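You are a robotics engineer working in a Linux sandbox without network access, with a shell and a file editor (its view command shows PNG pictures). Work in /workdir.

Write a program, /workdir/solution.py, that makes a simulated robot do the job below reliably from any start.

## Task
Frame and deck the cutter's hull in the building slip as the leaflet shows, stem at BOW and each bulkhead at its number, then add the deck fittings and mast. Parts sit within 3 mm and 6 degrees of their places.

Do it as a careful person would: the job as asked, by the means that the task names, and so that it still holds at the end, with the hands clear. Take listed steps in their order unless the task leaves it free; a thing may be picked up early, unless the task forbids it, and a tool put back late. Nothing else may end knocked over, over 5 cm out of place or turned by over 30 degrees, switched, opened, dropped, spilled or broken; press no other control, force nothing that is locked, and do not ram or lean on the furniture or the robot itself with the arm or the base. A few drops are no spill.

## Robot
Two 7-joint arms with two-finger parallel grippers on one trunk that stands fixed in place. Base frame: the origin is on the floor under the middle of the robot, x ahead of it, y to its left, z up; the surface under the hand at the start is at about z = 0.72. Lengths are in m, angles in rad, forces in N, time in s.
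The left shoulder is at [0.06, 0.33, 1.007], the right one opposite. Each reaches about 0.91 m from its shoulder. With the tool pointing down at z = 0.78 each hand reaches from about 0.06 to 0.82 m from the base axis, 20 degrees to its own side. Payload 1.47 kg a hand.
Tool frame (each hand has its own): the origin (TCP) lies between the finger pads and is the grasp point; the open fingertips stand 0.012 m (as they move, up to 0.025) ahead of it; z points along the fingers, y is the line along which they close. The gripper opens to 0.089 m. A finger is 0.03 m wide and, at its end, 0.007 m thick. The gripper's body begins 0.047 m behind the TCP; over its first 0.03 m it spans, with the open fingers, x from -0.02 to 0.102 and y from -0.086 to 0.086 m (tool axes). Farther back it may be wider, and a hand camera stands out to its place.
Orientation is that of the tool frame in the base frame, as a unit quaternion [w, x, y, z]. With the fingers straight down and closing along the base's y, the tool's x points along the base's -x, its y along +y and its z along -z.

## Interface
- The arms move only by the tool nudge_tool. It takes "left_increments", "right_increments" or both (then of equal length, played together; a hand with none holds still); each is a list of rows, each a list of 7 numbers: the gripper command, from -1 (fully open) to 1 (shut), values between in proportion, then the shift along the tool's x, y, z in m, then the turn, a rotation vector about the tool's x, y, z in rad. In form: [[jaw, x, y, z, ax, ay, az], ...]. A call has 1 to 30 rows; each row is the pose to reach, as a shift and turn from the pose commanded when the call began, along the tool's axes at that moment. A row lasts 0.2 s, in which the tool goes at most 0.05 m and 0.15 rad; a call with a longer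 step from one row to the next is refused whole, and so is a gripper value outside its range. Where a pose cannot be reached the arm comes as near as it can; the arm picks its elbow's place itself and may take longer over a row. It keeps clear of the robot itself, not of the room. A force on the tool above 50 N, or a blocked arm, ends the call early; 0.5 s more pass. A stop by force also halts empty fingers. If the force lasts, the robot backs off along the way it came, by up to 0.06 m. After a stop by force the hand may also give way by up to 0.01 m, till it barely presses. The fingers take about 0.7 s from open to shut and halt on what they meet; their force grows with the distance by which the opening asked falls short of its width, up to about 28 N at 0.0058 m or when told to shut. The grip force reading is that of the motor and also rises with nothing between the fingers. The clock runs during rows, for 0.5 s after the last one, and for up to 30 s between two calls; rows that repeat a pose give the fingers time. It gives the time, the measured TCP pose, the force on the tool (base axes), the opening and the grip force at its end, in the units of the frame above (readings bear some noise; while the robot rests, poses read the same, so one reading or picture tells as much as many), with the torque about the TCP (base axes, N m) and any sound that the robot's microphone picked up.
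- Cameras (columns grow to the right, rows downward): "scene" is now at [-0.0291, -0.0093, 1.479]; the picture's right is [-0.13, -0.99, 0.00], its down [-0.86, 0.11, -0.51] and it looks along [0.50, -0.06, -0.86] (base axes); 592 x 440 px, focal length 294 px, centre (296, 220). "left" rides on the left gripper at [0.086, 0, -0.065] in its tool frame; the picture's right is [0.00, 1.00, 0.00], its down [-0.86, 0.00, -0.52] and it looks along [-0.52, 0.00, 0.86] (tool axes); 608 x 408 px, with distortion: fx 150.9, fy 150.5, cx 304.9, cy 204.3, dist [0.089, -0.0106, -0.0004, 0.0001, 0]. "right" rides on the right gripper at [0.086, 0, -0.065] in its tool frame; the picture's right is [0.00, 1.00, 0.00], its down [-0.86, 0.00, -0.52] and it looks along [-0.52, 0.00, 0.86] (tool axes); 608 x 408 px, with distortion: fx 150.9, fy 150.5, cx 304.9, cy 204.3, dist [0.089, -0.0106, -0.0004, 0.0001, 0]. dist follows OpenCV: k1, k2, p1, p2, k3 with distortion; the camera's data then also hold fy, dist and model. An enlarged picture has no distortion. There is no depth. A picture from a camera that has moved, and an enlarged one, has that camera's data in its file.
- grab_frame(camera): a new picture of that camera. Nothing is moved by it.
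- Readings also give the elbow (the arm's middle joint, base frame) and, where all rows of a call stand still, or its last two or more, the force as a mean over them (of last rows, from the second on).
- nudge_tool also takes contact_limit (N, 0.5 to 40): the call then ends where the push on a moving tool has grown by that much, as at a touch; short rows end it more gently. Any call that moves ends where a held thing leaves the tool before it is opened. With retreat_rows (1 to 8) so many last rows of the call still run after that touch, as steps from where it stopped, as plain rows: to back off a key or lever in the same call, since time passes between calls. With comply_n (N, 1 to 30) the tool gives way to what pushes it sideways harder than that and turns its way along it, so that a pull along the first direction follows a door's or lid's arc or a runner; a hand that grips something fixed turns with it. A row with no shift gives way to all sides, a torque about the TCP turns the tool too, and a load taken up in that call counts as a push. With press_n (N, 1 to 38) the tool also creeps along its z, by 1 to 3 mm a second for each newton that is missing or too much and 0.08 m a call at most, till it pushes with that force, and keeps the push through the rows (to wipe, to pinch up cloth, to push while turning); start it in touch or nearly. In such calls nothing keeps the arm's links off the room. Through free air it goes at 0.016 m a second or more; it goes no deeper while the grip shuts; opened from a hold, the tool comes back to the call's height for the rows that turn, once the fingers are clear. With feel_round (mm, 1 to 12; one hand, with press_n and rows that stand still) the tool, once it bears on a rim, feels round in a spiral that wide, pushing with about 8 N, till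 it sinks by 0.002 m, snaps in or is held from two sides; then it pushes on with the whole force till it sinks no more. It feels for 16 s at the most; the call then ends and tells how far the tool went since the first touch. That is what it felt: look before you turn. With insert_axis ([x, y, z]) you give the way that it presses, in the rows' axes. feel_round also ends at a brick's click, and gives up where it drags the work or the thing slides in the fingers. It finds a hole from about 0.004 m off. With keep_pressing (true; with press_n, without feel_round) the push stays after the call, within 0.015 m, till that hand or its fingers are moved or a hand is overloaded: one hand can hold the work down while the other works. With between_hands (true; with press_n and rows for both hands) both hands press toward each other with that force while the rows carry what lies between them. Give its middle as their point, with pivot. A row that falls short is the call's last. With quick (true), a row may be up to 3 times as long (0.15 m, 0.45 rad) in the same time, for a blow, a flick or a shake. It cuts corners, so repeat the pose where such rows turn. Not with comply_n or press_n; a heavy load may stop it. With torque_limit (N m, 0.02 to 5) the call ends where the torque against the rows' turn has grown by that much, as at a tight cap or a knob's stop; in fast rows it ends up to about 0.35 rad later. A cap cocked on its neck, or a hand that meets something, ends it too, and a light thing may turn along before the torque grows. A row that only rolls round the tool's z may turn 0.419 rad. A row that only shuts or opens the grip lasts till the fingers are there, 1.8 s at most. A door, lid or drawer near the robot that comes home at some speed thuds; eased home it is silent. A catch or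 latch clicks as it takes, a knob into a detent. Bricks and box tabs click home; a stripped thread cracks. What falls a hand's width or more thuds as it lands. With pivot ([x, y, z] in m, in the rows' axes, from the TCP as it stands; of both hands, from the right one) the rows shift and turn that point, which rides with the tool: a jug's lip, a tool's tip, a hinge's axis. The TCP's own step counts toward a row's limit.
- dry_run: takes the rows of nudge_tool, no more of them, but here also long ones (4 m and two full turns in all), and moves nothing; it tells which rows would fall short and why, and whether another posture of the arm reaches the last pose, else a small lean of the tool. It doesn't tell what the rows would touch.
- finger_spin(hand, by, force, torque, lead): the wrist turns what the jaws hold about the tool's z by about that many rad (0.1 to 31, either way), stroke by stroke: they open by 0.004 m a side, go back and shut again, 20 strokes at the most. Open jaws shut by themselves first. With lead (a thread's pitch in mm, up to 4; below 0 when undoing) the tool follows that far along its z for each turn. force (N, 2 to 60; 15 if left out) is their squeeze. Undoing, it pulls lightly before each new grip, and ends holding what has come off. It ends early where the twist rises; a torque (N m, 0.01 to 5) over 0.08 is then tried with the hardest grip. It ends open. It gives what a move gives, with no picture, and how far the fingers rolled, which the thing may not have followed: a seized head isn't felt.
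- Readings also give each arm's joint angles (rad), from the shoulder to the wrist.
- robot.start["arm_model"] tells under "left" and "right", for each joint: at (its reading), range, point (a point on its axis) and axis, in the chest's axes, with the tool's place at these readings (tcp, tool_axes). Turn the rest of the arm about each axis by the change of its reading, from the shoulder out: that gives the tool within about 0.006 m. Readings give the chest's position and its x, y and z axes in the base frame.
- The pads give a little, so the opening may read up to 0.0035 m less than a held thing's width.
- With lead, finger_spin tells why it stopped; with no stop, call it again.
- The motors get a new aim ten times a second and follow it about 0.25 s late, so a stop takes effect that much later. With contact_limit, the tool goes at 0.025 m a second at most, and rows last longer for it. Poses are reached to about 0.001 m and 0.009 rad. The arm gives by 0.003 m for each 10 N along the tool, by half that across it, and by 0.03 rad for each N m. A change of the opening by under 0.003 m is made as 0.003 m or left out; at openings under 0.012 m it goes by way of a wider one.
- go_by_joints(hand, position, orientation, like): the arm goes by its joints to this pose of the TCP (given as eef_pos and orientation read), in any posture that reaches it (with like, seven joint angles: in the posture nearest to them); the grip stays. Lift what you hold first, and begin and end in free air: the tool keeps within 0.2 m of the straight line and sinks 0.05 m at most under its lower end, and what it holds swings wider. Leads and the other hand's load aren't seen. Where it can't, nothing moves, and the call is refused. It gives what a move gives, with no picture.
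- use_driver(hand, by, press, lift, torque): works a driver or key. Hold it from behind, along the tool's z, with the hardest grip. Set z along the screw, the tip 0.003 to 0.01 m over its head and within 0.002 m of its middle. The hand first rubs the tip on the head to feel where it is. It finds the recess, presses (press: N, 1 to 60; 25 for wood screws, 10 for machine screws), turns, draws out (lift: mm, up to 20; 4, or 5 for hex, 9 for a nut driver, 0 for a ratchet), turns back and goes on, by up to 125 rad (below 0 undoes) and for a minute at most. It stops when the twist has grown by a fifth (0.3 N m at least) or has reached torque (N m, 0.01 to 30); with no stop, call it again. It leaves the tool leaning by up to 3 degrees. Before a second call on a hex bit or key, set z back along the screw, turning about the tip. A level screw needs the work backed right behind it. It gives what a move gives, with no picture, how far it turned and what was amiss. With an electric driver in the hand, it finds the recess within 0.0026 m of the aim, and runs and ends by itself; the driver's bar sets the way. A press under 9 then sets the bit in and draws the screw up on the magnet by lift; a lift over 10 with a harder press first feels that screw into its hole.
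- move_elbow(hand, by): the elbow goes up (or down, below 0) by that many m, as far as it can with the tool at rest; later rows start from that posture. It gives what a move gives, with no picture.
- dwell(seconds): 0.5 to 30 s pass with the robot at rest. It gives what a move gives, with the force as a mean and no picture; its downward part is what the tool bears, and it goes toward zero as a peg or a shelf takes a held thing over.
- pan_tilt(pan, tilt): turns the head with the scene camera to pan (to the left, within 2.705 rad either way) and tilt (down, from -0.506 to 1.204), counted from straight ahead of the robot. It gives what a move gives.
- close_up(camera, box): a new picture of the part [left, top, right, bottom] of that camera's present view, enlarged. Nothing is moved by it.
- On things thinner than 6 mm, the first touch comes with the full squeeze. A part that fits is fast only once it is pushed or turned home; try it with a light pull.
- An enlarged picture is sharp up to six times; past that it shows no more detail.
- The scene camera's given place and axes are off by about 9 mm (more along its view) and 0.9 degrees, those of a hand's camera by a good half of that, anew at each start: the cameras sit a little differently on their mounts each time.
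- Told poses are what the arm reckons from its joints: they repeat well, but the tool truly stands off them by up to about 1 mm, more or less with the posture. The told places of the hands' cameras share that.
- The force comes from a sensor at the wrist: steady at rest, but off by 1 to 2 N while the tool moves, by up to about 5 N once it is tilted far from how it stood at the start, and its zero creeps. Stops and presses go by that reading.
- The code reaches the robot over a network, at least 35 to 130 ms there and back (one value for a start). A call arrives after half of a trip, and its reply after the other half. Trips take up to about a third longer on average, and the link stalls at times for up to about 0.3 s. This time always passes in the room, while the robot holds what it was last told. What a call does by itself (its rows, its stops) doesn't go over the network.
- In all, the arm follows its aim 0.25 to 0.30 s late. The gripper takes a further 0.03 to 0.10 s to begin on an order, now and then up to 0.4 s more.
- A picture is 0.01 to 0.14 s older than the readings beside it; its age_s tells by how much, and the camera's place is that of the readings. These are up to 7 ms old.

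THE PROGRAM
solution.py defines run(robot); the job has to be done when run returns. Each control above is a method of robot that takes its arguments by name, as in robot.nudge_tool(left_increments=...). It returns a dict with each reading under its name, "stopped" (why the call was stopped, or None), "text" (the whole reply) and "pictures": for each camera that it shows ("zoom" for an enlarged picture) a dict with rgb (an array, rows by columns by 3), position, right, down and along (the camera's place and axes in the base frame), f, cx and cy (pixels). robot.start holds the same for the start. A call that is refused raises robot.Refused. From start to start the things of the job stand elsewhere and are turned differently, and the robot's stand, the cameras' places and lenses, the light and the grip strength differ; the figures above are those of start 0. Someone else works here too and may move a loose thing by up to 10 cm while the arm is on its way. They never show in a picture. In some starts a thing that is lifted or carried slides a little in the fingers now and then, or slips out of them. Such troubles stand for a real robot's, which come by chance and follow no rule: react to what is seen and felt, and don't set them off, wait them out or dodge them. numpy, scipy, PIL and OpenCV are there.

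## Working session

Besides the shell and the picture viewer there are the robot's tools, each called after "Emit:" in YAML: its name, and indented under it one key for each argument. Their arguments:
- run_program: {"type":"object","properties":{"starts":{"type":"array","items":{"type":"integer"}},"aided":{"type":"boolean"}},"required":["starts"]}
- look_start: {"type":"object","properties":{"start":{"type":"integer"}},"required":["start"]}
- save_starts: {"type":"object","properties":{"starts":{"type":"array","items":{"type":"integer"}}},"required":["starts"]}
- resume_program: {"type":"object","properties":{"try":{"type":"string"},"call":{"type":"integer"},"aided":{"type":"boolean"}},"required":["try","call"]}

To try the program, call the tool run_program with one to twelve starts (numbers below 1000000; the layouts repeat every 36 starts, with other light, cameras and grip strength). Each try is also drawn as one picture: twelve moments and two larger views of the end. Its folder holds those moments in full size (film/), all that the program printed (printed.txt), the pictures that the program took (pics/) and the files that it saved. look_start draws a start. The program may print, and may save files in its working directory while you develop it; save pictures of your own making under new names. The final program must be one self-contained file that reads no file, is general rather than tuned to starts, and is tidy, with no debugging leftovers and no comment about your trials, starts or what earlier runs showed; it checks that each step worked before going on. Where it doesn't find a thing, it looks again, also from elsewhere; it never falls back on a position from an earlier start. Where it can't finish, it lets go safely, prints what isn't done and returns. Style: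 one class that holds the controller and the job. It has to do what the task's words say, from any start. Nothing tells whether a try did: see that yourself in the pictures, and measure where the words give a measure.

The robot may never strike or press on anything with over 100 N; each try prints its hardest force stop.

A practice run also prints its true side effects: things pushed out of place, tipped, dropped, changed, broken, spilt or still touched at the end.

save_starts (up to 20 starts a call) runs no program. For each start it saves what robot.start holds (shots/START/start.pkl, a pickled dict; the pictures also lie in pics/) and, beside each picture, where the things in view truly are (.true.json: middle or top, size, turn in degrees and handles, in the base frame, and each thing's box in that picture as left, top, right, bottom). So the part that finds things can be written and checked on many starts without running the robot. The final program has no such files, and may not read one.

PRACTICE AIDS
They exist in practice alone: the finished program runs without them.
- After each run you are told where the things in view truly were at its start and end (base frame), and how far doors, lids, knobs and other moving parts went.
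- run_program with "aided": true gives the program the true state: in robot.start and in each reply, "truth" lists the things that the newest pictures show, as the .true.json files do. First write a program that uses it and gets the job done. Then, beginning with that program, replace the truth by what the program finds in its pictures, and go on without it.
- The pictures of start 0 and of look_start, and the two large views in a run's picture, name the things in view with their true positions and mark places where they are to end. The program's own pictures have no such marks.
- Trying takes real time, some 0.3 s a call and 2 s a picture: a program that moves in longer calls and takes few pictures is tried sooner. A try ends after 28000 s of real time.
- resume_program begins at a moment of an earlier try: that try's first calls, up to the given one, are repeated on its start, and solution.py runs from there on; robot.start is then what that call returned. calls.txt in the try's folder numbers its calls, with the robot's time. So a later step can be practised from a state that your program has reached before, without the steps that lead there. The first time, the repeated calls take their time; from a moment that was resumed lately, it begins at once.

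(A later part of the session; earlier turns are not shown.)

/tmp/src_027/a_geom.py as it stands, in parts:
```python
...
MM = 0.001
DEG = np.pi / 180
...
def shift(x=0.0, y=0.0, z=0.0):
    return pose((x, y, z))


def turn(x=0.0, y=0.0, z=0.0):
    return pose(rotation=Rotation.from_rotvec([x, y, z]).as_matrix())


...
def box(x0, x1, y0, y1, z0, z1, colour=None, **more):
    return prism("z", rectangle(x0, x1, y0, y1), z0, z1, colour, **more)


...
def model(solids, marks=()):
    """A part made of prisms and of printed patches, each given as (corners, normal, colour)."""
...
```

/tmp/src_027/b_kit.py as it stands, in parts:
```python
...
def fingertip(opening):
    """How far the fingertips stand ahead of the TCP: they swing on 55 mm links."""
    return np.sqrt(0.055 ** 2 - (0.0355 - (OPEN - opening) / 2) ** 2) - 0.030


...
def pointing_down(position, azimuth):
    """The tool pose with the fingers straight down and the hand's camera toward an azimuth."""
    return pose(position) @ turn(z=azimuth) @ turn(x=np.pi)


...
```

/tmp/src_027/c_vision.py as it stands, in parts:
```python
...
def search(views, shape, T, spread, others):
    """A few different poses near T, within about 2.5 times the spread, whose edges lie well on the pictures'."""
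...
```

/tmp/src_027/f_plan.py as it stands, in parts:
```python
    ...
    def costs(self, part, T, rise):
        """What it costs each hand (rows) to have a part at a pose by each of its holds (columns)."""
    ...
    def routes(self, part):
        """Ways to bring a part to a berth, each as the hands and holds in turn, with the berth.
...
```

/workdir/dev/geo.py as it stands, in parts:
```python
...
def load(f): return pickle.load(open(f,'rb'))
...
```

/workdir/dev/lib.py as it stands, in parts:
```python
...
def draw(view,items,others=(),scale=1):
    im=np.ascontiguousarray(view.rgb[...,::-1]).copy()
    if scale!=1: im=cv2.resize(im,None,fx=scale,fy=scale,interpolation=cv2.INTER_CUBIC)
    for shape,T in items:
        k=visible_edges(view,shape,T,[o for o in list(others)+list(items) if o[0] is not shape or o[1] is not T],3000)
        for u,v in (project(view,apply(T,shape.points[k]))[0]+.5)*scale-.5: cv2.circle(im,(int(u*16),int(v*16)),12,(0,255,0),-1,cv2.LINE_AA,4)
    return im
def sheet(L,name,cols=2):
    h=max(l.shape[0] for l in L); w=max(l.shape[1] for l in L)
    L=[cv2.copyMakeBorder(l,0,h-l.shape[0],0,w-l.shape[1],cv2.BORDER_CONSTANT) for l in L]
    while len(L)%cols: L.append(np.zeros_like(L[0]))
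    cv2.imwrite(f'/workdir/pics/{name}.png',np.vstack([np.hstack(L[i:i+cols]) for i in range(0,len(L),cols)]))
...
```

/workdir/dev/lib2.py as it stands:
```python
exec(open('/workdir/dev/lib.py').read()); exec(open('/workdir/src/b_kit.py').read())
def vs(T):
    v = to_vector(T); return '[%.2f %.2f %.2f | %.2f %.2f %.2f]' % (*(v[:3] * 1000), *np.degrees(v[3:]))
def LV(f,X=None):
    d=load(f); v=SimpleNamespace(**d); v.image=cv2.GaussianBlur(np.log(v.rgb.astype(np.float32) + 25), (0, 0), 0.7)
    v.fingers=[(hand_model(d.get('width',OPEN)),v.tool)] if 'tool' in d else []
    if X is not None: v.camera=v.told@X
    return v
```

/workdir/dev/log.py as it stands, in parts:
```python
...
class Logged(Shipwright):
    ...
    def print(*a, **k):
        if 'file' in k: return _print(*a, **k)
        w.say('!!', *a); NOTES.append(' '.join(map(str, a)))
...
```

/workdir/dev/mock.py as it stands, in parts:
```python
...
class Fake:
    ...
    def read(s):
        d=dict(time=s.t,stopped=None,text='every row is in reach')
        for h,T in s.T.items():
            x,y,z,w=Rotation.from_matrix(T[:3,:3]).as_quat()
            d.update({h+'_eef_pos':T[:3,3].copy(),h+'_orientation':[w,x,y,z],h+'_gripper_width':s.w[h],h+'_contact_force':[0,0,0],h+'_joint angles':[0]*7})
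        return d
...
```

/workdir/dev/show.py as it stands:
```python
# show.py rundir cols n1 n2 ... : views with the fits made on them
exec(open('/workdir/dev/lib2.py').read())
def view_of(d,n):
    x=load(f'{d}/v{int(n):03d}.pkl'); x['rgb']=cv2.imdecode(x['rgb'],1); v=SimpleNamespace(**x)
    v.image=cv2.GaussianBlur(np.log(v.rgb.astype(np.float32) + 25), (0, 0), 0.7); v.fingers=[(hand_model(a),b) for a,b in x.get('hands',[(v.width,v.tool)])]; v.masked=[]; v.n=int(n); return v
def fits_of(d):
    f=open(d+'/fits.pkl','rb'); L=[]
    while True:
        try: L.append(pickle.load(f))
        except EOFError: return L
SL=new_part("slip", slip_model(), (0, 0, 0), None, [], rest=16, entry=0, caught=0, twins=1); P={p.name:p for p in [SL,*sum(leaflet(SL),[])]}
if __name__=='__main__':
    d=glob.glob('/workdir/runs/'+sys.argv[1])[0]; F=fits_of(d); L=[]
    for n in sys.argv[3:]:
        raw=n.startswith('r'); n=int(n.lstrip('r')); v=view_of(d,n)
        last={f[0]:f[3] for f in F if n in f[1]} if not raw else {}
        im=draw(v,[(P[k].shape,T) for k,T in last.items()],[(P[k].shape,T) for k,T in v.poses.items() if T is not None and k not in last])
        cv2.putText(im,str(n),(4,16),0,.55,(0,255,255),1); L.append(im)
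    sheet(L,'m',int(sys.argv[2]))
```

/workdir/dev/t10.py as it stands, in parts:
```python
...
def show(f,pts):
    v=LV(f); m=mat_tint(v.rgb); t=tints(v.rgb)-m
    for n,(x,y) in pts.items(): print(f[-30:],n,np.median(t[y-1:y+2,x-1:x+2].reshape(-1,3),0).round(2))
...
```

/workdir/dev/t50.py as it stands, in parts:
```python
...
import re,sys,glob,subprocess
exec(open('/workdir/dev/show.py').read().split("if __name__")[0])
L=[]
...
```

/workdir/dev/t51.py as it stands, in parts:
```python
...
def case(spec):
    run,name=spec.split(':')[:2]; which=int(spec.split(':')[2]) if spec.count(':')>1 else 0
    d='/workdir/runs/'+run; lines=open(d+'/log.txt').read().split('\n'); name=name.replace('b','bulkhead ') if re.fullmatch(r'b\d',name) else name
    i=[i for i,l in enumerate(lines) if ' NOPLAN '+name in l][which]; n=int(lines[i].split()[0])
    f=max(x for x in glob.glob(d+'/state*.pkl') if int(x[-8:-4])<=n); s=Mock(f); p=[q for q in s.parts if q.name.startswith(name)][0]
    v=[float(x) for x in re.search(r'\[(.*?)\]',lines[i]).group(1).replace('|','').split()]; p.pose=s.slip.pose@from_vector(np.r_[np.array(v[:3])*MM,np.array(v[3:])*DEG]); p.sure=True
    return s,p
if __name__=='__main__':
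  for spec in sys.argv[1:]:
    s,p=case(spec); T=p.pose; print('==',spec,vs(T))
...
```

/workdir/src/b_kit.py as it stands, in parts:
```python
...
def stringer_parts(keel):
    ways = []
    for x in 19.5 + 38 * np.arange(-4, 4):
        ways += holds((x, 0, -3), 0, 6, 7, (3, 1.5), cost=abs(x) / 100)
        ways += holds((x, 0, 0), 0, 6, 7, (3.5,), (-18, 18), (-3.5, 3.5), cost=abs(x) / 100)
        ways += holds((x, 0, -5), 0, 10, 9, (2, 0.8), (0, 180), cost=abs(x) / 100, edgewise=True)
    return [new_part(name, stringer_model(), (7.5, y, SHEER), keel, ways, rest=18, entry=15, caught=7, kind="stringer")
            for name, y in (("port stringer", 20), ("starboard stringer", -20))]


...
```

View /workdir/pics/m.png

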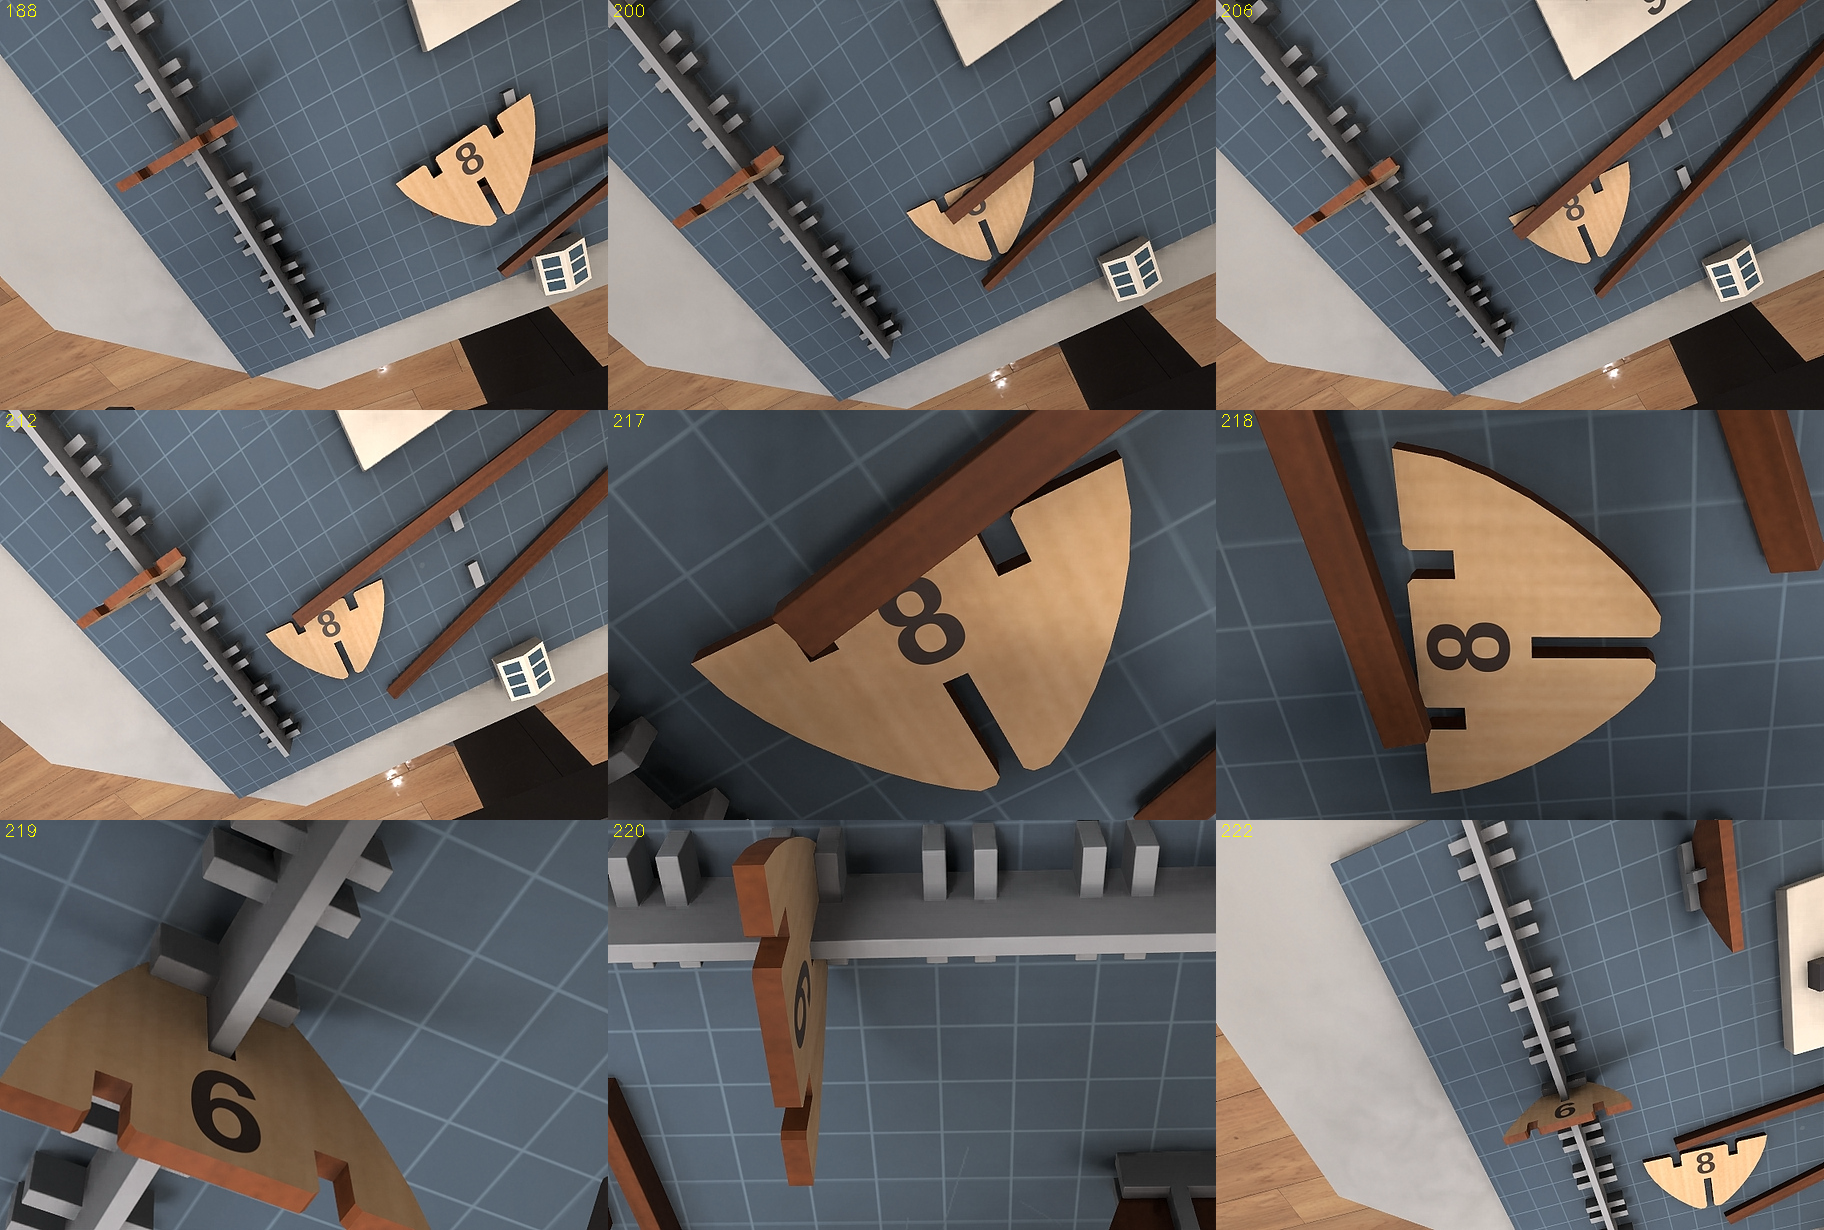

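```bash
cd /workdir; cat > dev/t52.py <<'E'
# richer rim holds on all no-plan cases of a run
exec(open('/workdir/dev/t51.py').read().split("if __name__=='__main__':\n  for")[0])
def chords(shape, angles, cone=25):
    loop=shape.solids[0].loops[0]
    rim=np.vstack([np.linspace(a,b,int(np.linalg.norm(b-a))+2) for a,b in zip(loop,np.roll(loop,-1,0))])
    from scipy.spatial import ConvexHull
    hull=loop[ConvexHull(loop).vertices]
    rim=np.vstack([np.linspace(a,b,int(2*np.linalg.norm(b-a))+2) for a,b in zip(hull,np.roll(hull,-1,0))])
    out=[]
    for angle in angles:
        c,s=np.cos(angle*DEG),np.sin(angle*DEG); flat=(rim-(0,-27))@np.array([[c,-s],[s,c]])   # across, along
        for off in range(-40,41,8):
            w=flat[np.abs(flat[:,0]-off)<13]; wide=flat[np.abs(flat[:,0]-off)<16]
            if len(w)<4: continue
            lo,hi=w[w[:,1].argmin()],w[w[:,1].argmax()]; width=hi[1]-lo[1]
            slope=max(lo[1]-wide[:,1].min(),wide[:,1].max()-hi[1])/3
            if 25<width<80 and slope<np.tan(cone*DEG):
                a=w[w[:,1]<lo[1]+.3,0]; b=w[w[:,1]>hi[1]-.3,0]; skew=max(a.min()-b.max(),b.min()-a.max(),0)
                if skew<width*np.tan(cone*DEG*.7): out.append((angle,off,(lo[1]+hi[1])/2,width,skew,slope))
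    return out
def rim_holds(shape, angles, leans, tilts, offs=None):
    ways=[]
    for angle,off,mid,width,skew,slope in chords(shape,angles):
        if offs is not None and off not in offs: continue
        base=shift(z=-.027)@turn(x=angle*DEG)@shift(y=off*MM,z=mid*MM)@turn(x=np.pi/2)
        for face,flip,lean,tilt,depth in product((90,-90),(0,180),leans,tilts,(6,1.2)):
            w=width*np.cos(tilt*DEG)+5*abs(np.sin(tilt*DEG))
            d=depth+width/2*abs(np.sin(tilt*DEG))-2.5*abs(np.sin(lean*DEG))
            T=base@pointing_down((0,0,0),flip*DEG)@turn(y=face*DEG)@turn(x=tilt*DEG)@turn(y=lean*DEG)@shift(x=12*np.sign(lean)*MM,z=d*MM-fingertip(w*MM))
            ways.append(SimpleNamespace(pose=T,width=w*MM,opening=min(w+9,88)*MM,cost=0,family=(angle,off,lean,tilt)))
    return ways
if __name__=='__main__':
    if sys.argv[1]=='list':
        s,p=case('027_start2:b1')
        for q in s.parts[1:11:2]+[s.parts[10]]: print(q.name,[(a,o,round(w),round(sk)) for a,o,m,w,sk,sl in chords(q.shape,range(-75,91,15))])
        sys.exit()
    specs=[]
    for d in sorted(glob.glob('/workdir/runs/027_*')):
        seen={}
        for l in open(d+'/log.txt'):
            m=re.search(r'NOPLAN (bulkhead \d|transom)',l)
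            if m:
                k=seen[m.group(1)]=seen.get(m.group(1),-1)+1
                if k==0: specs.append('%s:%s:%d'%(d.split('/')[-1],m.group(1),k))
    for spec in specs:
        s,p=case(spec); old=p.holds; row=[]
        V=dict(off=([0],[0],[0]),ang=(range(-75,91,15),[0],[0]),lean=([0],[0,-20,20,-40,40],[0]),tilt=([0],[0],[0,-18,18]),all=(range(-75,91,15),[0,-20,20,-40,40],[0,-18,18]))
        for k,v in V.items():
            p.holds=rim_holds(p.shape,*v); c=s.costs(p,p.pose,p.lift); row.append('%s %d/%d'%(k,(c.min(0)<30).sum(),len(p.holds)))
        for n in('port stringer','starboard stringer'): s.P[n].pose=None
        p.holds=old; c=s.costs(p,p.pose,p.lift); row.append('nostr %d'%(c.min(0)<30).sum())
        print(spec[4:].replace('bulkhead ','b'),*row,sep='  ',flush=True)
E
OMP_NUM_THREADS=1 python3 dev/t52.py list; OMP_NUM_THREADS=1 python3 dev/t52.py run
```

```text
bulkhead 1 [(-75, -24, 62, 0), (-75, -16, 62, 0), (-75, -8, 62, 0), (-75, 0, 59, 0), (-60, -16, 63, 1), (-60, -8, 63, 3), (-60, 0, 63, 3), (-45, -8, 65, 0), (-45, 0, 66, 5), (-45, 8, 66, 5), (-45, 16, 66, 4), (-30, 0, 66, 5), (-30, 8, 66, 6), (-30, 16, 66, 6), (-15, -16, 54, 0), (-15, -8, 57, 4), (-15, 0, 60, 12), (-15, 8, 62, 19), (-15, 16, 61, 18), (-15, 24, 59, 10), (0, -16, 54, 0), (0, -8, 54, 0), (0, 0, 54, 0), (0, 8, 54, 0), (0, 16, 54, 0), (15, -24, 59, 10), (15, -16, 61, 18), (15, -8, 62, 19), (15, 0, 60, 12), (15, 8, 57, 4), (15, 16, 54, 0), (30, -16, 66, 6), (30, -8, 66, 6), (30, 0, 66, 5), (45, -16, 66, 4), (45, -8, 66, 5), (45, 0, 66, 5), (45, 8, 65, 0), (60, 0, 63, 3), (60, 8, 63, 3), (60, 16, 63, 1), (75, 0, 59, 0), (75, 8, 62, 0), (75, 16, 62, 0), (75, 24, 62, 0), (90, -16, 47, 0), (90, -8, 53, 0), (90, 0, 58, 0), (90, 8, 61, 0), (90, 16, 62, 0), (90, 24, 62, 0), (90, 32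, 62, 0)]
bulkhead 3 [(-30, 16, 76, 24), (-15, -40, 42, 0), (-15, -32, 47, 0), (-15, -24, 51, 0), (-15, -16, 55, 0), (-15, -8, 57, 4), (-15, 0, 60, 12), (0, -24, 53, 0), (0, -16, 54, 0), (0, -8, 54, 0), (0, 0, 54, 0), (0, 8, 54, 0), (0, 16, 54, 0), (0, 24, 53, 0), (15, 0, 60, 12), (15, 8, 57, 4), (15, 16, 55, 0), (15, 24, 51, 0), (15, 32, 47, 0), (15, 40, 42, 0), (30, -16, 76, 24)]
bulkhead 5 [(-15, -40, 46, 0), (-15, -32, 50, 0), (-15, -24, 53, 0), (-15, -16, 55, 0), (-15, -8, 57, 4), (-15, 0, 60, 12), (0, -32, 51, 0), (0, -24, 53, 0), (0, -16, 54, 0), (0, -8, 54, 0), (0, 0, 54, 0), (0, 8, 54, 0), (0, 16, 54, 0), (0, 24, 53, 0), (0, 32, 51, 0), (15, 0, 60, 12), (15, 8, 57, 4), (15, 16, 55, 0), (15, 24, 53, 0), (15, 32, 50, 0), (15, 40, 46, 0)]
bulkhead 7 [(-45, 24, 79, 3), (-30, 16, 75, 22), (-15, -32, 45, 0), (-15, -24, 51, 0), (-15, -16, 55, 0), (-15, -8, 57, 4), (-15, 0, 60, 12), (0, -24, 53, 0), (0, -16, 54, 0), (0, -8, 54, 0), (0, 0, 54, 0), (0, 8, 54, 0), (0, 16, 54, 0), (0, 24, 53, 0), (15, 0, 60, 12), (15, 8, 57, 4), (15, 16, 55, 0), (15, 24, 51, 0), (15, 32, 45, 0), (30, -16, 75, 22), (45, -24, 79, 3)]
bulkhead 9 [(-75, -24, 74, 7), (-75, -16, 74, 7), (-75, -8, 73, 2), (-60, -16, 71, 0), (-60, -8, 71, 0), (-60, 0, 71, 0), (-60, 8, 71, 0), (-45, 0, 71, 0), (-45, 8, 71, 0), (-45, 16, 71, 0), (-30, 8, 70, 12), (-30, 16, 70, 12), (-15, -16, 54, 0), (-15, -8, 57, 4), (-15, 0, 60, 12), (-15, 24, 61, 16), (0, -16, 54, 0), (0, -8, 54, 0), (0, 0, 54, 0), (0, 8, 54, 0), (0, 16, 54, 0), (15, -24, 61, 16), (15, 0, 60, 12), (15, 8, 57, 4), (15, 16, 54, 0), (30, -16, 70, 12), (30, -8, 70, 12), (45, -16, 71, 0), (45, -8, 71, 0), (45, 0, 71, 0), (60, -8, 71, 0), (60, 0, 71, 0), (60, 8, 71, 0), (60, 16, 71, 0), (75, 8, 73, 2), (75, 16, 74, 7), (75, 24, 74, 7), (90, 0, 68, 0), (90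, 8, 73, 0), (90, 16, 76, 0), (90, 24, 76, 0), (90, 32, 76, 0)]
transom [(-75, -24, 64, 10), (-75, -16, 64, 6), (-75, -8, 63, 1), (-60, -16, 63, 0), (-60, -8, 63, 6), (-60, 0, 63, 7), (-45, -8, 66, 0), (-45, 0, 67, 6), (-45, 8, 67, 6), (-45, 16, 67, 6), (-30, 0, 66, 6), (-30, 8, 67, 8), (-30, 16, 67, 8), (-15, -8, 57, 4), (-15, 0, 60, 12), (-15, 8, 62, 19), (-15, 24, 60, 12), (0, -16, 54, 0), (0, -8, 54, 0), (0, 0, 54, 0), (0, 8, 54, 0), (0, 16, 54, 0), (15, -24, 60, 12), (15, -8, 62, 19), (15, 0, 60, 12), (15, 8, 57, 4), (30, -16, 67, 8), (30, -8, 67, 8), (30, 0, 66, 6), (45, -16, 67, 6), (45, -8, 67, 6), (45, 0, 67, 6), (45, 8, 66, 0), (60, 0, 63, 7), (60, 8, 63, 6), (60, 16, 63, 0), (75, 8, 63, 1), (75, 16, 64, 6), (75, 24, 64, 10), (90, -8, 50, 0), (90, 0, 57, 0), (90, 8, 62, 0), (90, 16, 66, 0), (90, 24, 66, 0), (90, 32, 66, 0)]
start1:b1:0  off 0/40  ang 1/416  lean 0/200  tilt 0/120  all 48/6240  nostr 0
start1:b3:0  off 0/56  ang 0/168  lean 0/280  tilt 0/168  all 0/2520  nostr 0
start1:b4:0  off 4/72  ang 12/168  lean 44/360  tilt 4/216  all 134/2520  nostr 18
start1:b6:0  off 0/56  ang 2/152  lean 18/280  tilt 0/168  all 39/2280  nostr 18
start1:b8:0  off 0/40  ang 0/184  lean 0/200  tilt 0/120  all 2/2760  nostr 0
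start10:b2:0  off 0/40  ang 0/288  lean 0/200  tilt 0/120  all 0/4320  nostr 0
start10:b3:0  off 0/56  ang 1/168  lean 10/280  tilt 0/168  all 34/2520  nostr 0
start10:b6:0  off 0/56  ang 3/152  lean 12/280  tilt 0/168  all 39/2280  nostr 0
start11:b6:0  off 0/56  ang 6/152  lean 12/280  tilt 0/168  all 88/2280  nostr 0
start11:b7:0  off 0/56  ang 2/168  lean 4/280  tilt 0/168  all 19/2520  nostr 0
start13:b1:0  off 0/40  ang 6/416  lean 0/200  tilt 0/120  all 24/6240  nostr 0
start13:b5:0  off 0/72  ang 0/168  lean 0/360  tilt 0/216  all 0/2520  nostr 0
start14:b2:0  off 0/40  ang 16/288  lean 0/200  tilt 0/120  all 37/4320  nostr 0
start14:transom:0  off 0/40  ang 8/360  lean 18/200  tilt 0/120  all 84/5400  nostr 0
start2:b1:0  off 0/40  ang 6/416  lean 2/200  tilt 0/120  all 32/6240  nostr 0
start2:b2:0  off 2/40  ang 2/288  lean 2/200  tilt 2/120  all 2/4320  nostr 0
start2:b6:0  off 0/56  ang 0/152  lean 0/280  tilt 0/168  all 0/2280  nostr 0
start4:b7:0  off 0/56  ang 5/168  lean 0/280  tilt 0/168  all 20/2520  nostr 0
start6:b1:0  off 0/40  ang 6/416  lean 0/200  tilt 10/120  all 169/6240  nostr 0
start6:b2:0  off 0/40  ang 6/288  lean 1/200  tilt 0/120  all 26/4320  nostr 0
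start6:b8:0  off 0/40  ang 23/184  lean 0/200  tilt 0/120  all 212/2760  nostr 18
start6:transom:0  off 0/40  ang 0/360  lean 0/200  tilt 0/120  all 0/5400  nostr 0
```

```bash
cd /workdir; ls dev | tr '\n' ' '; diff -rq src /tmp/src_027; cat > dev/t53.py <<'E'
exec(open('/workdir/dev/t52.py').read().split("if __name__=='__main__':\n    if sys.argv[1]=='list'")[0])
specs=[]
for d in sorted(glob.glob('/workdir/runs/027_*')):
    seen={}
    for l in open(d+'/log.txt'):
        m=re.search(r'NOPLAN (bulkhead \d|transom)',l)
        if m:
            k=seen[m.group(1)]=seen.get(m.group(1),-1)+1
            if k==0: specs.append('%s:%s:%d'%(d.split('/')[-1],m.group(1),k))
for spec in specs[int(sys.argv[1])::2]:
    s,p=case(spec); old=p.holds; row=[]
    A=range(-75,91,15)
    V=dict(al=(A,[0,-20,20,-40,40],[0]),al2=(A,[0,-25,25],[0]),alt=(A,[0,-25,25],[0,-18,18]))
    for k,v in V.items():
        new=rim_holds(p.shape,*v); p.holds=old+new; t=time.time(); c=s.costs(p,p.pose,p.lift); r=next(s.routes(p),None); row.append('%s %d/%d %s %.0fs'%(k,(c.min(0)<30).sum(),len(p.holds),len(r[0]) if r else '-',time.time()-t))
    print(spec[4:].replace('bulkhead ','b'),*row,sep='  ',flush=True)
E
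export OMP_NUM_THREADS=1; python3 dev/t53.py 0 > /tmp/a0 & python3 dev/t53.py 1 > /tmp/a1; wait; sort /tmp/a0 /tmp/a1
```

```text
base.py cal.pkl crop.py dbg.py e1.py e10.py e11.py e12.py e2.py e3.py e4.py e5.py e6.py e7.py e8.py e9.py first.py geo.py gridcal.py lib.py lib2.py lint.py log.py mock.py mont.py ortho.py pnp.py replay.py shapes0.py show.py st.sh state.py sub.py t1.py t10.py t11.py t12.py t13.py t14.py t15.py t16.py t17.py t18.py t19.py t2.py t20.py t21.py t22.py t23.py t24.py t25.py t26.py t27.py t28.py t29.py t3.py t30.py t31.py t32.py t33.py t34.py t35.py t36.py t37.py t38.py t39.py t4.py t40.py t41.py t42.py t43.py t44.py t45.py t46.py t47.py t48.py t49.py t5.py t50.py t51.py t52.py t6.py t7.py t8.py t9.py start10:b2:0  al 0/1588 - 7s  al2 0/1012 - 6s  alt 0/2740 - 8s
start10:b3:0  al 25/984 2 2s  al2 11/648 2 1s  alt 13/1656 2 3s
start10:b6:0  al 39/904 2 6s  al2 17/600 2 4s  alt 17/1512 2 4s
start11:b6:0  al 73/904 2 4s  al2 41/600 2 3s  alt 48/1512 2 4s
start11:b7:0  al 17/984 2 4s  al2 10/648 2 3s  alt 10/1656 2 4s
start13:b1:0  al 24/2236 1 9s  al2 12/1404 2 5s  alt 12/3900 2 6s
start13:b5:0  al 0/984 - 4s  al2 0/648 - 4s  alt 0/1656 - 4s
start14:b2:0  al 37/1588 2 10s  al2 32/1012 2 5s  alt 32/2740 2 7s
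start14:transom:0  al 84/1952 1 3s  al2 58/1232 2 2s  alt 58/3392 2 4s
start1:b1:0  al 39/2236 1 5s  al2 21/1404 2 4s  alt 27/3900 2 7s
start1:b3:0  al 0/984 - 9s  al2 0/648 - 7s  alt 0/1656 - 8s
start1:b4:0  al 118/984 2 4s  al2 72/648 2 2s  alt 84/1656 2 3s
start1:b6:0  al 39/904 2 5s  al2 26/600 2 4s  alt 26/1512 2 4s
start1:b8:0  al 0/1068 - 4s  al2 0/700 - 3s  alt 1/1804 2 2s
start2:b1:0  al 32/2236 1 16s  al2 18/1404 2 8s  alt 18/3900 2 13s
start2:b2:0  al 2/1588 2 4s  al2 2/1012 2 2s  alt 2/2740 2 3s
start2:b6:0  al 0/904 - 4s  al2 0/600 - 4s  alt 0/1512 - 4s
start4:b7:0  al 20/984 2 2s  al2 13/648 2 2s  alt 13/1656 2 2s
start6:b1:0  al 32/2236 2 4s  al2 32/1404 2 2s  alt 117/3900 2 4s
start6:b2:0  al 22/1588 2 7s  al2 13/1012 2 4s  alt 17/2740 2 7s
start6:b8:0  al 122/1068 2 6s  al2 74/700 2 4s  alt 133/1804 2 7s
start6:transom:0  al 0/1952 - 12s  al2 0/1232 - 8s  alt 0/3392 - 11s
```

```bash
cd /workdir; python3 - <<'E'
import re
for run,name in (('5','keel'),('16','keel'),('1','bulkhead 7'),('1','mast'),('2','bulkhead 5'),('6','bulkhead 1'),('13','mast'),('2','transom')):
    L=open('runs/027_start%s/log.txt'%run).read().split('\n'); print('==',run,name); n=0
    for i,l in enumerate(L):
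        if 'did not' in l and name in l and n<3:
            n+=1; j=max(k for k in range(i) if ' PLAN ' in L[k]); print('  ',L[j][12:100]); 
            for x in L[j:i]:
                if 'fit ' in x: print('     ',x[15:105])
            print('     ',[x[15:].strip() for x in L[j:i] if 'creep' in x][0])
E
```

```text
== 5 keel
   PLAN keel right [27.00 16.89 35.00 | -0.00 127.28 -127.28] left [-35.00 0.00 66.63 | 180
      fit keel v[51, 52] d [0.21 -0.12 0.04 | 0.41 -0.02 -0.04] sh 0.91/0.88 n 719 sd 0.08 0.38 
      creep left 8.05 F [-0.6 -1.5  3.1] w 80.3
   PLAN keel right [27.00 16.89 35.00 | 90.00 -0.00 -0.00] left [-35.00 -0.00 66.63 | 0.00 
      fit keel v[59, 60] d [-0.12 -0.19 -0.05 | 0.41 0.10 0.07] sh 0.88/0.83 n 678 sd 0.07 0.38 
      creep left 8.33 F [-0.5 -1.7  2.8] w 80.6
   PLAN keel right [103.00 16.89 35.00 | 90.00 -0.00 -0.00] left [7.77 0.00 66.34 | 178.46 
      fit keel v[67, 68] d [0.33 -0.23 0.04 | 0.35 -0.04 0.03] sh 0.89/0.88 n 726 sd 0.07 0.34 0
      creep left 7.86 F [-0.3 -1.   2.5] w 80.6
== 16 keel
   PLAN keel right [27.00 16.89 35.00 | -0.00 127.28 -127.28] left [-35.00 0.00 66.63 | 180
      fit keel v[45, 46] d [-0.17 -0.91 -0.15 | -0.17 0.04 -0.36] sh 0.83/0.83 n 721 sd 0.08 0.3
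      creep left 9.22 F [-1.5 -0.3  0.4] w 80.4
   PLAN keel right [27.00 16.89 35.00 | 90.00 -0.00 -0.00] left [-35.00 -0.00 66.63 | 0.00 
      fit keel v[53, 54] d [-0.35 0.94 0.08 | 0.29 0.07 0.14] sh 0.83/0.78 n 681 sd 0.07 0.38 0.
      creep left 10.41 F [-0.1 -0.6  1.8] w 80.8
   PLAN keel right [103.00 12.39 35.00 | -0.00 127.28 -127.28] left [7.77 0.00 66.34 | 178.
      fit keel v[61, 62] d [0.35 -0.89 -0.26 | -0.36 -0.06 -0.05] sh 0.86/0.86 n 743 sd 0.07 0.2
      creep left 8.83 F [-1.2 -1.2  1.4] w 80.4
== 1 bulkhead 7
   PLAN bulkhead 7 right [-21.62 6.00 -27.00 | 69.28 69.28 69.28] left [-0.00 -30.82 10.00 
      fit bulkhead 7 v[217, 218] d [-0.15 -0.21 -0.15 | 0.16 0.11 0.96] sh 0.89/0.87 n 595 sd 0.
      creep left 5.85 F [-1.  -0.6 -0.3] w 63.6
   PLAN bulkhead 7 left [-21.62 6.00 -27.00 | -69.28 69.28 -69.28] right [-0.00 -31.00 4.63
      fit bulkhead 7 v[225, 226] d [0.93 -0.66 0.35 | 0.12 0.21 -0.09] sh 0.95/0.94 n 616 sd 0.1
      creep left 5.84 F [-1.9 -0.3  1.6] w 63.6
   PLAN bulkhead 7 right [-20.42 6.00 -27.00 | 69.28 69.28 69.28] left [0.00 -30.82 10.00 |
      fit bulkhead 7 v[233, 234] d [-0.26 -0.29 -0.10 | 0.29 -0.08 0.60] sh 0.74/0.66 n 555 sd 0
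      creep left 6.69 F [-2.1 -0.9  0.8] w 63.6
== 1 mast
   PLAN mast right [-22.05 0.00 105.00 | 127.28 0.00 127.28] left [-4.09 0.00 162.26 | 178.
      fit mast v[463, 464] d [1.06 -0.04 0.25 | 0.09 -0.32 1.75] sh 0.90/0.89 n 234 sd 0.23 0.09
      creep left 11.41 F [-0.7 -0.6 -1.6] w 23.6
   PLAN mast right [-22.05 0.00 105.00 | 0.00 90.00 0.00] left [-0.00 -4.09 162.26 | -119.2
      fit mast v[471, 472] d [0.86 0.26 0.20 | -0.05 -0.09 1.01] sh 0.97/0.97 n 234 sd 0.20 0.08
      creep left 11.26 F [-1.3 -1.  -1.2] w 23.6
   PLAN mast right [-22.05 0.00 105.00 | 127.28 0.00 127.28] left [2.89 -2.89 162.26 | -63.
      fit mast v[479, 480] d [-0.34 -0.07 0.44 | 0.00 -0.06 0.45] sh 0.91/0.90 n 234 sd 0.23 0.0
      creep left 10.63 F [-1.2 -0.8 -1.3] w 23.6
== 2 bulkhead 5
   PLAN bulkhead 5 right [-21.62 -6.00 -27.00 | 69.28 69.28 69.28] left [-0.00 31.00 4.63 |
      fit bulkhead 5 v[141, 142] d [0.59 0.19 -0.16 | 0.01 -0.30 0.45] sh 0.99/0.98 n 427 sd 0.0
      creep left 11.53 F [-0.1 -1.3  0.9] w 62.8
   PLAN bulkhead 5 right [-21.62 -6.00 -27.00 | -69.28 69.28 -69.28] left [0.00 31.00 4.63 
      fit bulkhead 5 v[149, 150] d [-0.54 -0.10 -0.28 | 0.07 -0.42 0.07] sh 0.95/0.92 n 627 sd 0
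      creep left 12.08 F [-0.4 -1.3  1. ] w 62.8
   PLAN bulkhead 5 right [-20.42 -6.00 -27.00 | 69.28 69.28 69.28] left [-0.00 30.82 10.00 
      fit bulkhead 5 v[157, 158] d [0.25 0.28 -0.02 | -0.01 0.02 0.28] sh 0.98/0.97 n 424 sd 0.0
      creep left 13.06 F [ 0.1 -1.2  1.4] w 62.8
== 6 bulkhead 1
   PLAN bulkhead 1 left [20.42 -6.00 -27.00 | 69.28 -69.28 -69.28] right [-0.00 30.82 10.00
      fit bulkhead 1 v[69, 70] d [-0.34 -1.02 1.46 | -0.21 -0.08 0.14] sh 0.96/0.94 n 522 sd 0.0
      creep left 10.90 F [ 0.2 -1.1  0.8] w 62.9
   PLAN bulkhead 1 left [20.42 -6.00 -27.00 | -69.28 -69.28 69.28] right [-0.00 31.00 4.63 
      fit bulkhead 1 v[77, 78] d [-0.37 -1.07 1.27 | 0.00 -0.04 0.01] sh 0.92/0.87 n 460 sd 0.07
      creep left 11.12 F [ 0.3 -0.5  1.3] w 62.9
   PLAN bulkhead 1 left [21.62 -6.00 -27.00 | 69.28 -69.28 -69.28] right [-0.00 34.27 4.20 
      fit bulkhead 1 v[85, 86] d [-0.45 -0.87 1.42 | -0.05 0.07 0.20] sh 0.97/0.95 n 522 sd 0.07
      creep left 10.50 F [ 0.4 -1.5  1. ] w 62.9
== 13 mast
   PLAN mast right [-22.07 0.00 45.00 | 127.28 0.00 127.28] left [-0.00 0.00 162.79 | 127.2
      fit mast v[631, 632] d [-0.38 -0.10 -0.09 | -0.00 0.03 4.29] sh 0.93/0.93 n 231 sd 0.24 0.
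      creep left 23.60 F [-0.6 -0.6  2. ] w 24.0
== 2 transom
   PLAN transom left [-0.00 26.00 4.63 | 127.28 127.28 0.00] leans 1 0 cpu 0.4
      fit transom v[249, 250] d [3.98 -0.69 -0.06 | 0.24 5.43 0.12] sh 0.76/0.63 n 323 sd 0.02 0
      creep left 1.89 F [0.3 3.3 0.9] w 16.8
   PLAN transom left [-0.00 -26.00 4.63 | 127.28 127.28 0.00] leans 5 0 cpu 0.4
      fit transom v[257, 258] d [0.48 -0.29 0.04 | 0.10 0.04 -0.15] sh 0.85/0.83 n 206 sd 0.02 0
      creep left 2.14 F [0.  2.6 0.9] w 16.8
   PLAN transom left [-0.00 31.00 4.63 | 127.28 127.28 0.00] leans 5 0 cpu 0.5
      fit transom v[265, 266] d [-0.26 -0.03 -0.70 | -0.15 -0.22 -0.04] sh 0.78/0.76 n 244 sd 0.
      creep left 1.12 F [1.2 1.9 0.6] w 16.8
```

```bash
cd /workdir; cat > dev/t54.py <<'E'
exec(open('/workdir/dev/show.py').read().split("if __name__")[0])
L=[]
for spec in sys.argv[2:]:
    run,n=spec.split(':'); d='/workdir/runs/'+run; n=int(n); v=view_of(d,n); last={f[0]:f[3] for f in fits_of(d) if n in f[1]}
    k=list(last)[-1:] ; im=draw(v,[(P[a].shape,last[a]) for a in k],[(P[a].shape,T) for a,T in v.poses.items() if T is not None and a not in k]); cv2.putText(im,spec,(4,16),0,.55,(0,255,255),1); L.append(im)
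sheet(L,'m',int(sys.argv[1]))
E
OMP_NUM_THREADS=1 python3 dev/t54.py 3 027_start5:52 027_start5:49 027_start16:46 027_start1:218 027_start1:464 027_start2:142 027_start6:70 027_start2:257 027_start2:258
```

```text
(no output)
```

View /workdir/pics/m.png

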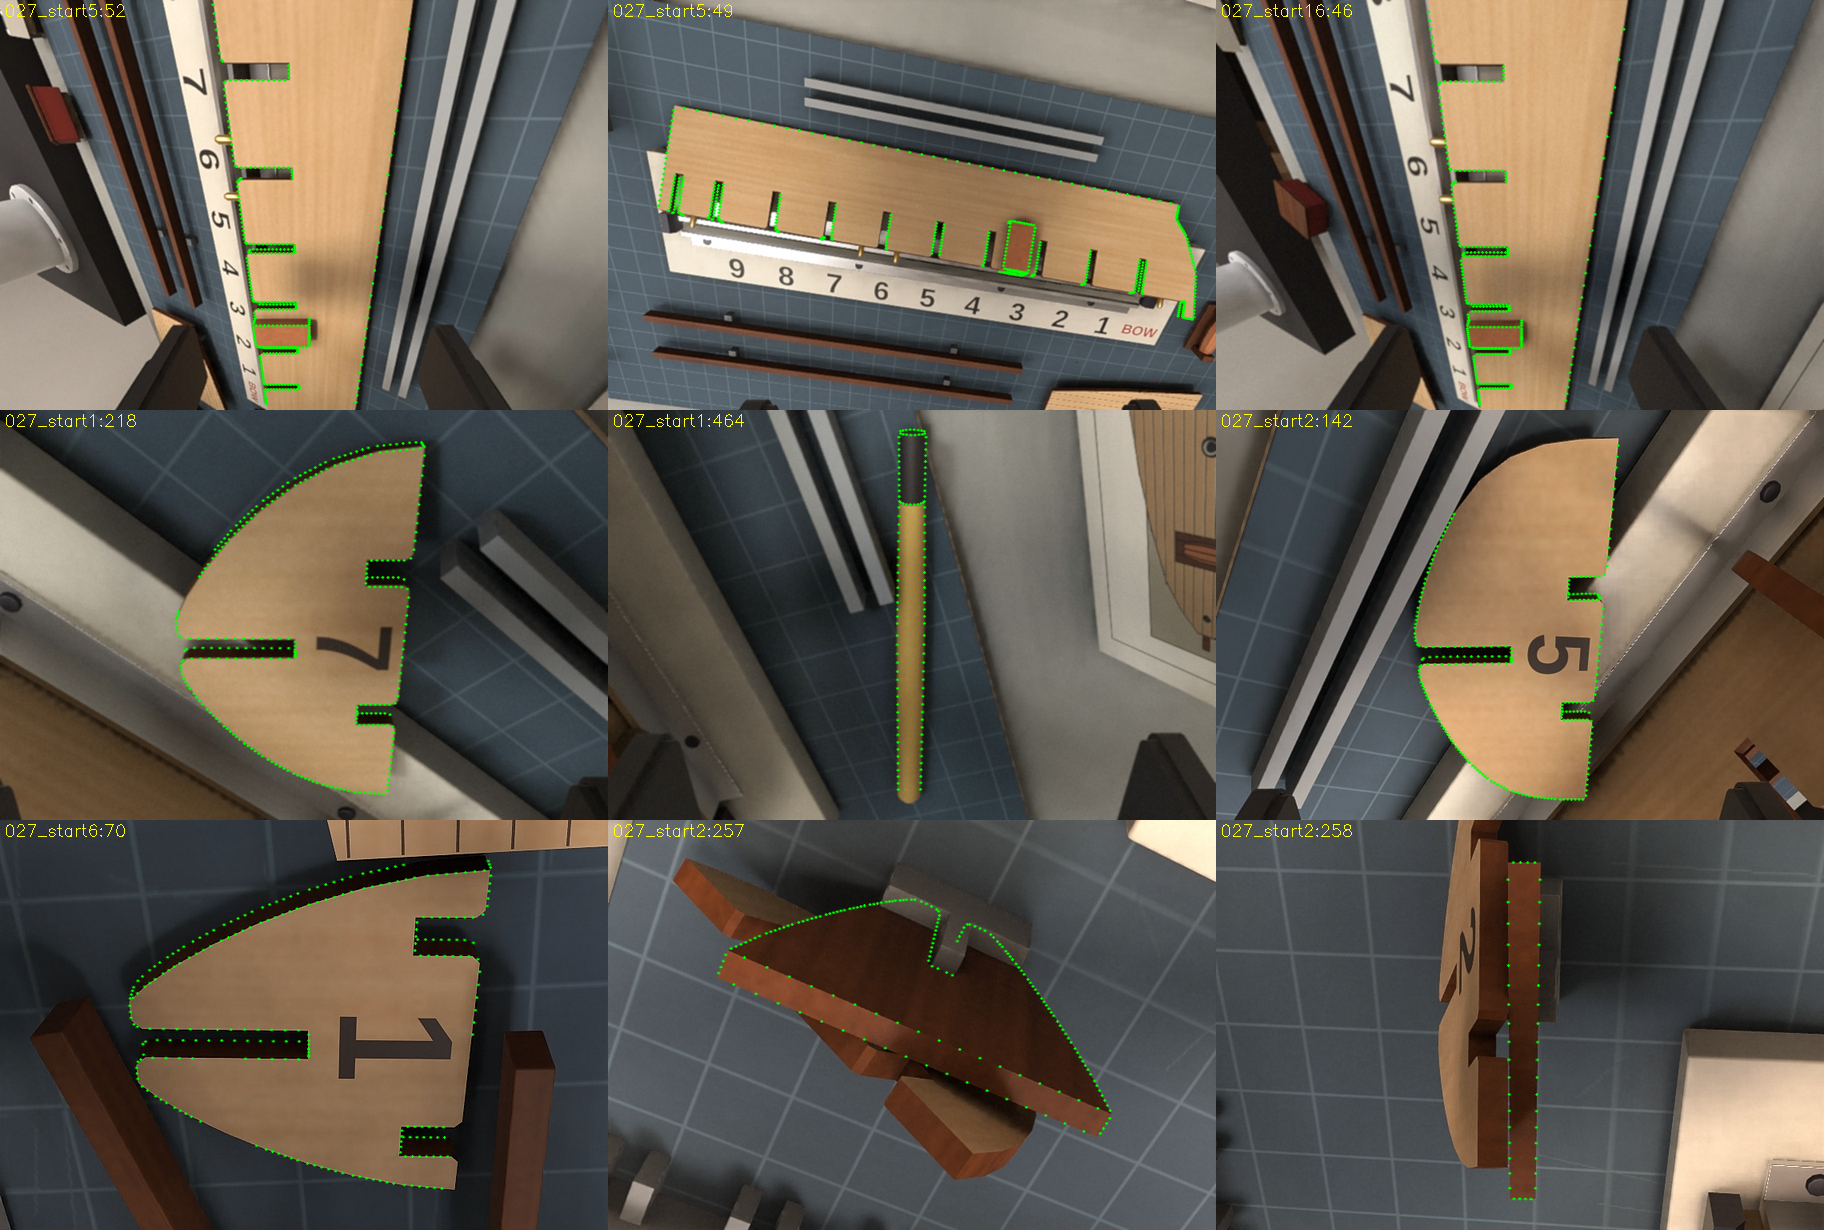

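```bash
cd /workdir; cat > dev/t55.py <<'E'
# draw guessed stands
exec(open('/workdir/dev/show.py').read().split("if __name__")[0])
def bars(*rows): return model([box(*r) for r in rows])
ST={'keel':bars((-100,100,3,8,0,16),(-100,100,-8,-3,0,16)),
 'frame':bars((-19,19,-2.5,2.5,-54,-26),*[(a,b,c,d,-54,-40) for a,b in((3,8),(-8,-3)) for c,d in((6,14),(-14,-6))]),
 'stringer':bars((-104,-96,-8,8,-18,-10),(96,104,-8,8,-18,-10)),
 'deck':bars((-50,-42,-20,20,-17,-5),(42,50,-20,20,-17,-5)),
 'mast':bars((-12,12,-12,12,-1.5,24))}
exec(open('/tmp/st.py').read()) if os.path.exists('/tmp/st.py') else None
L=[]
for spec in sys.argv[2:]:
    run,n=spec.split(':'); d='/workdir/runs/'+run; n=int(n); v=view_of(d,n); st=load(sorted(glob.glob(d+'/state*.pkl'))[0])['parts']
    im=draw(v,[(ST.get(k,ST.get(P[k].kind)),q['pose']) for k,q in st.items() if P[k].kind in ST and q['pose'] is not None],[]); cv2.putText(im,spec,(4,16),0,.55,(0,255,255),1); L.append(im)
sheet(L,'m',int(sys.argv[1]))
E
sed -i '1a import os' dev/t55.py; grep -n "def draw" -A14 dev/lib2.py; OMP_NUM_THREADS=1 python3 dev/t55.py 3 027_start1:218 027_start2:142 027_start5:49 027_start6:219 027_start6:220 027_start6:222 027_start1:73 027_start13:629 027_start14:193
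```

```text
(no output)
```

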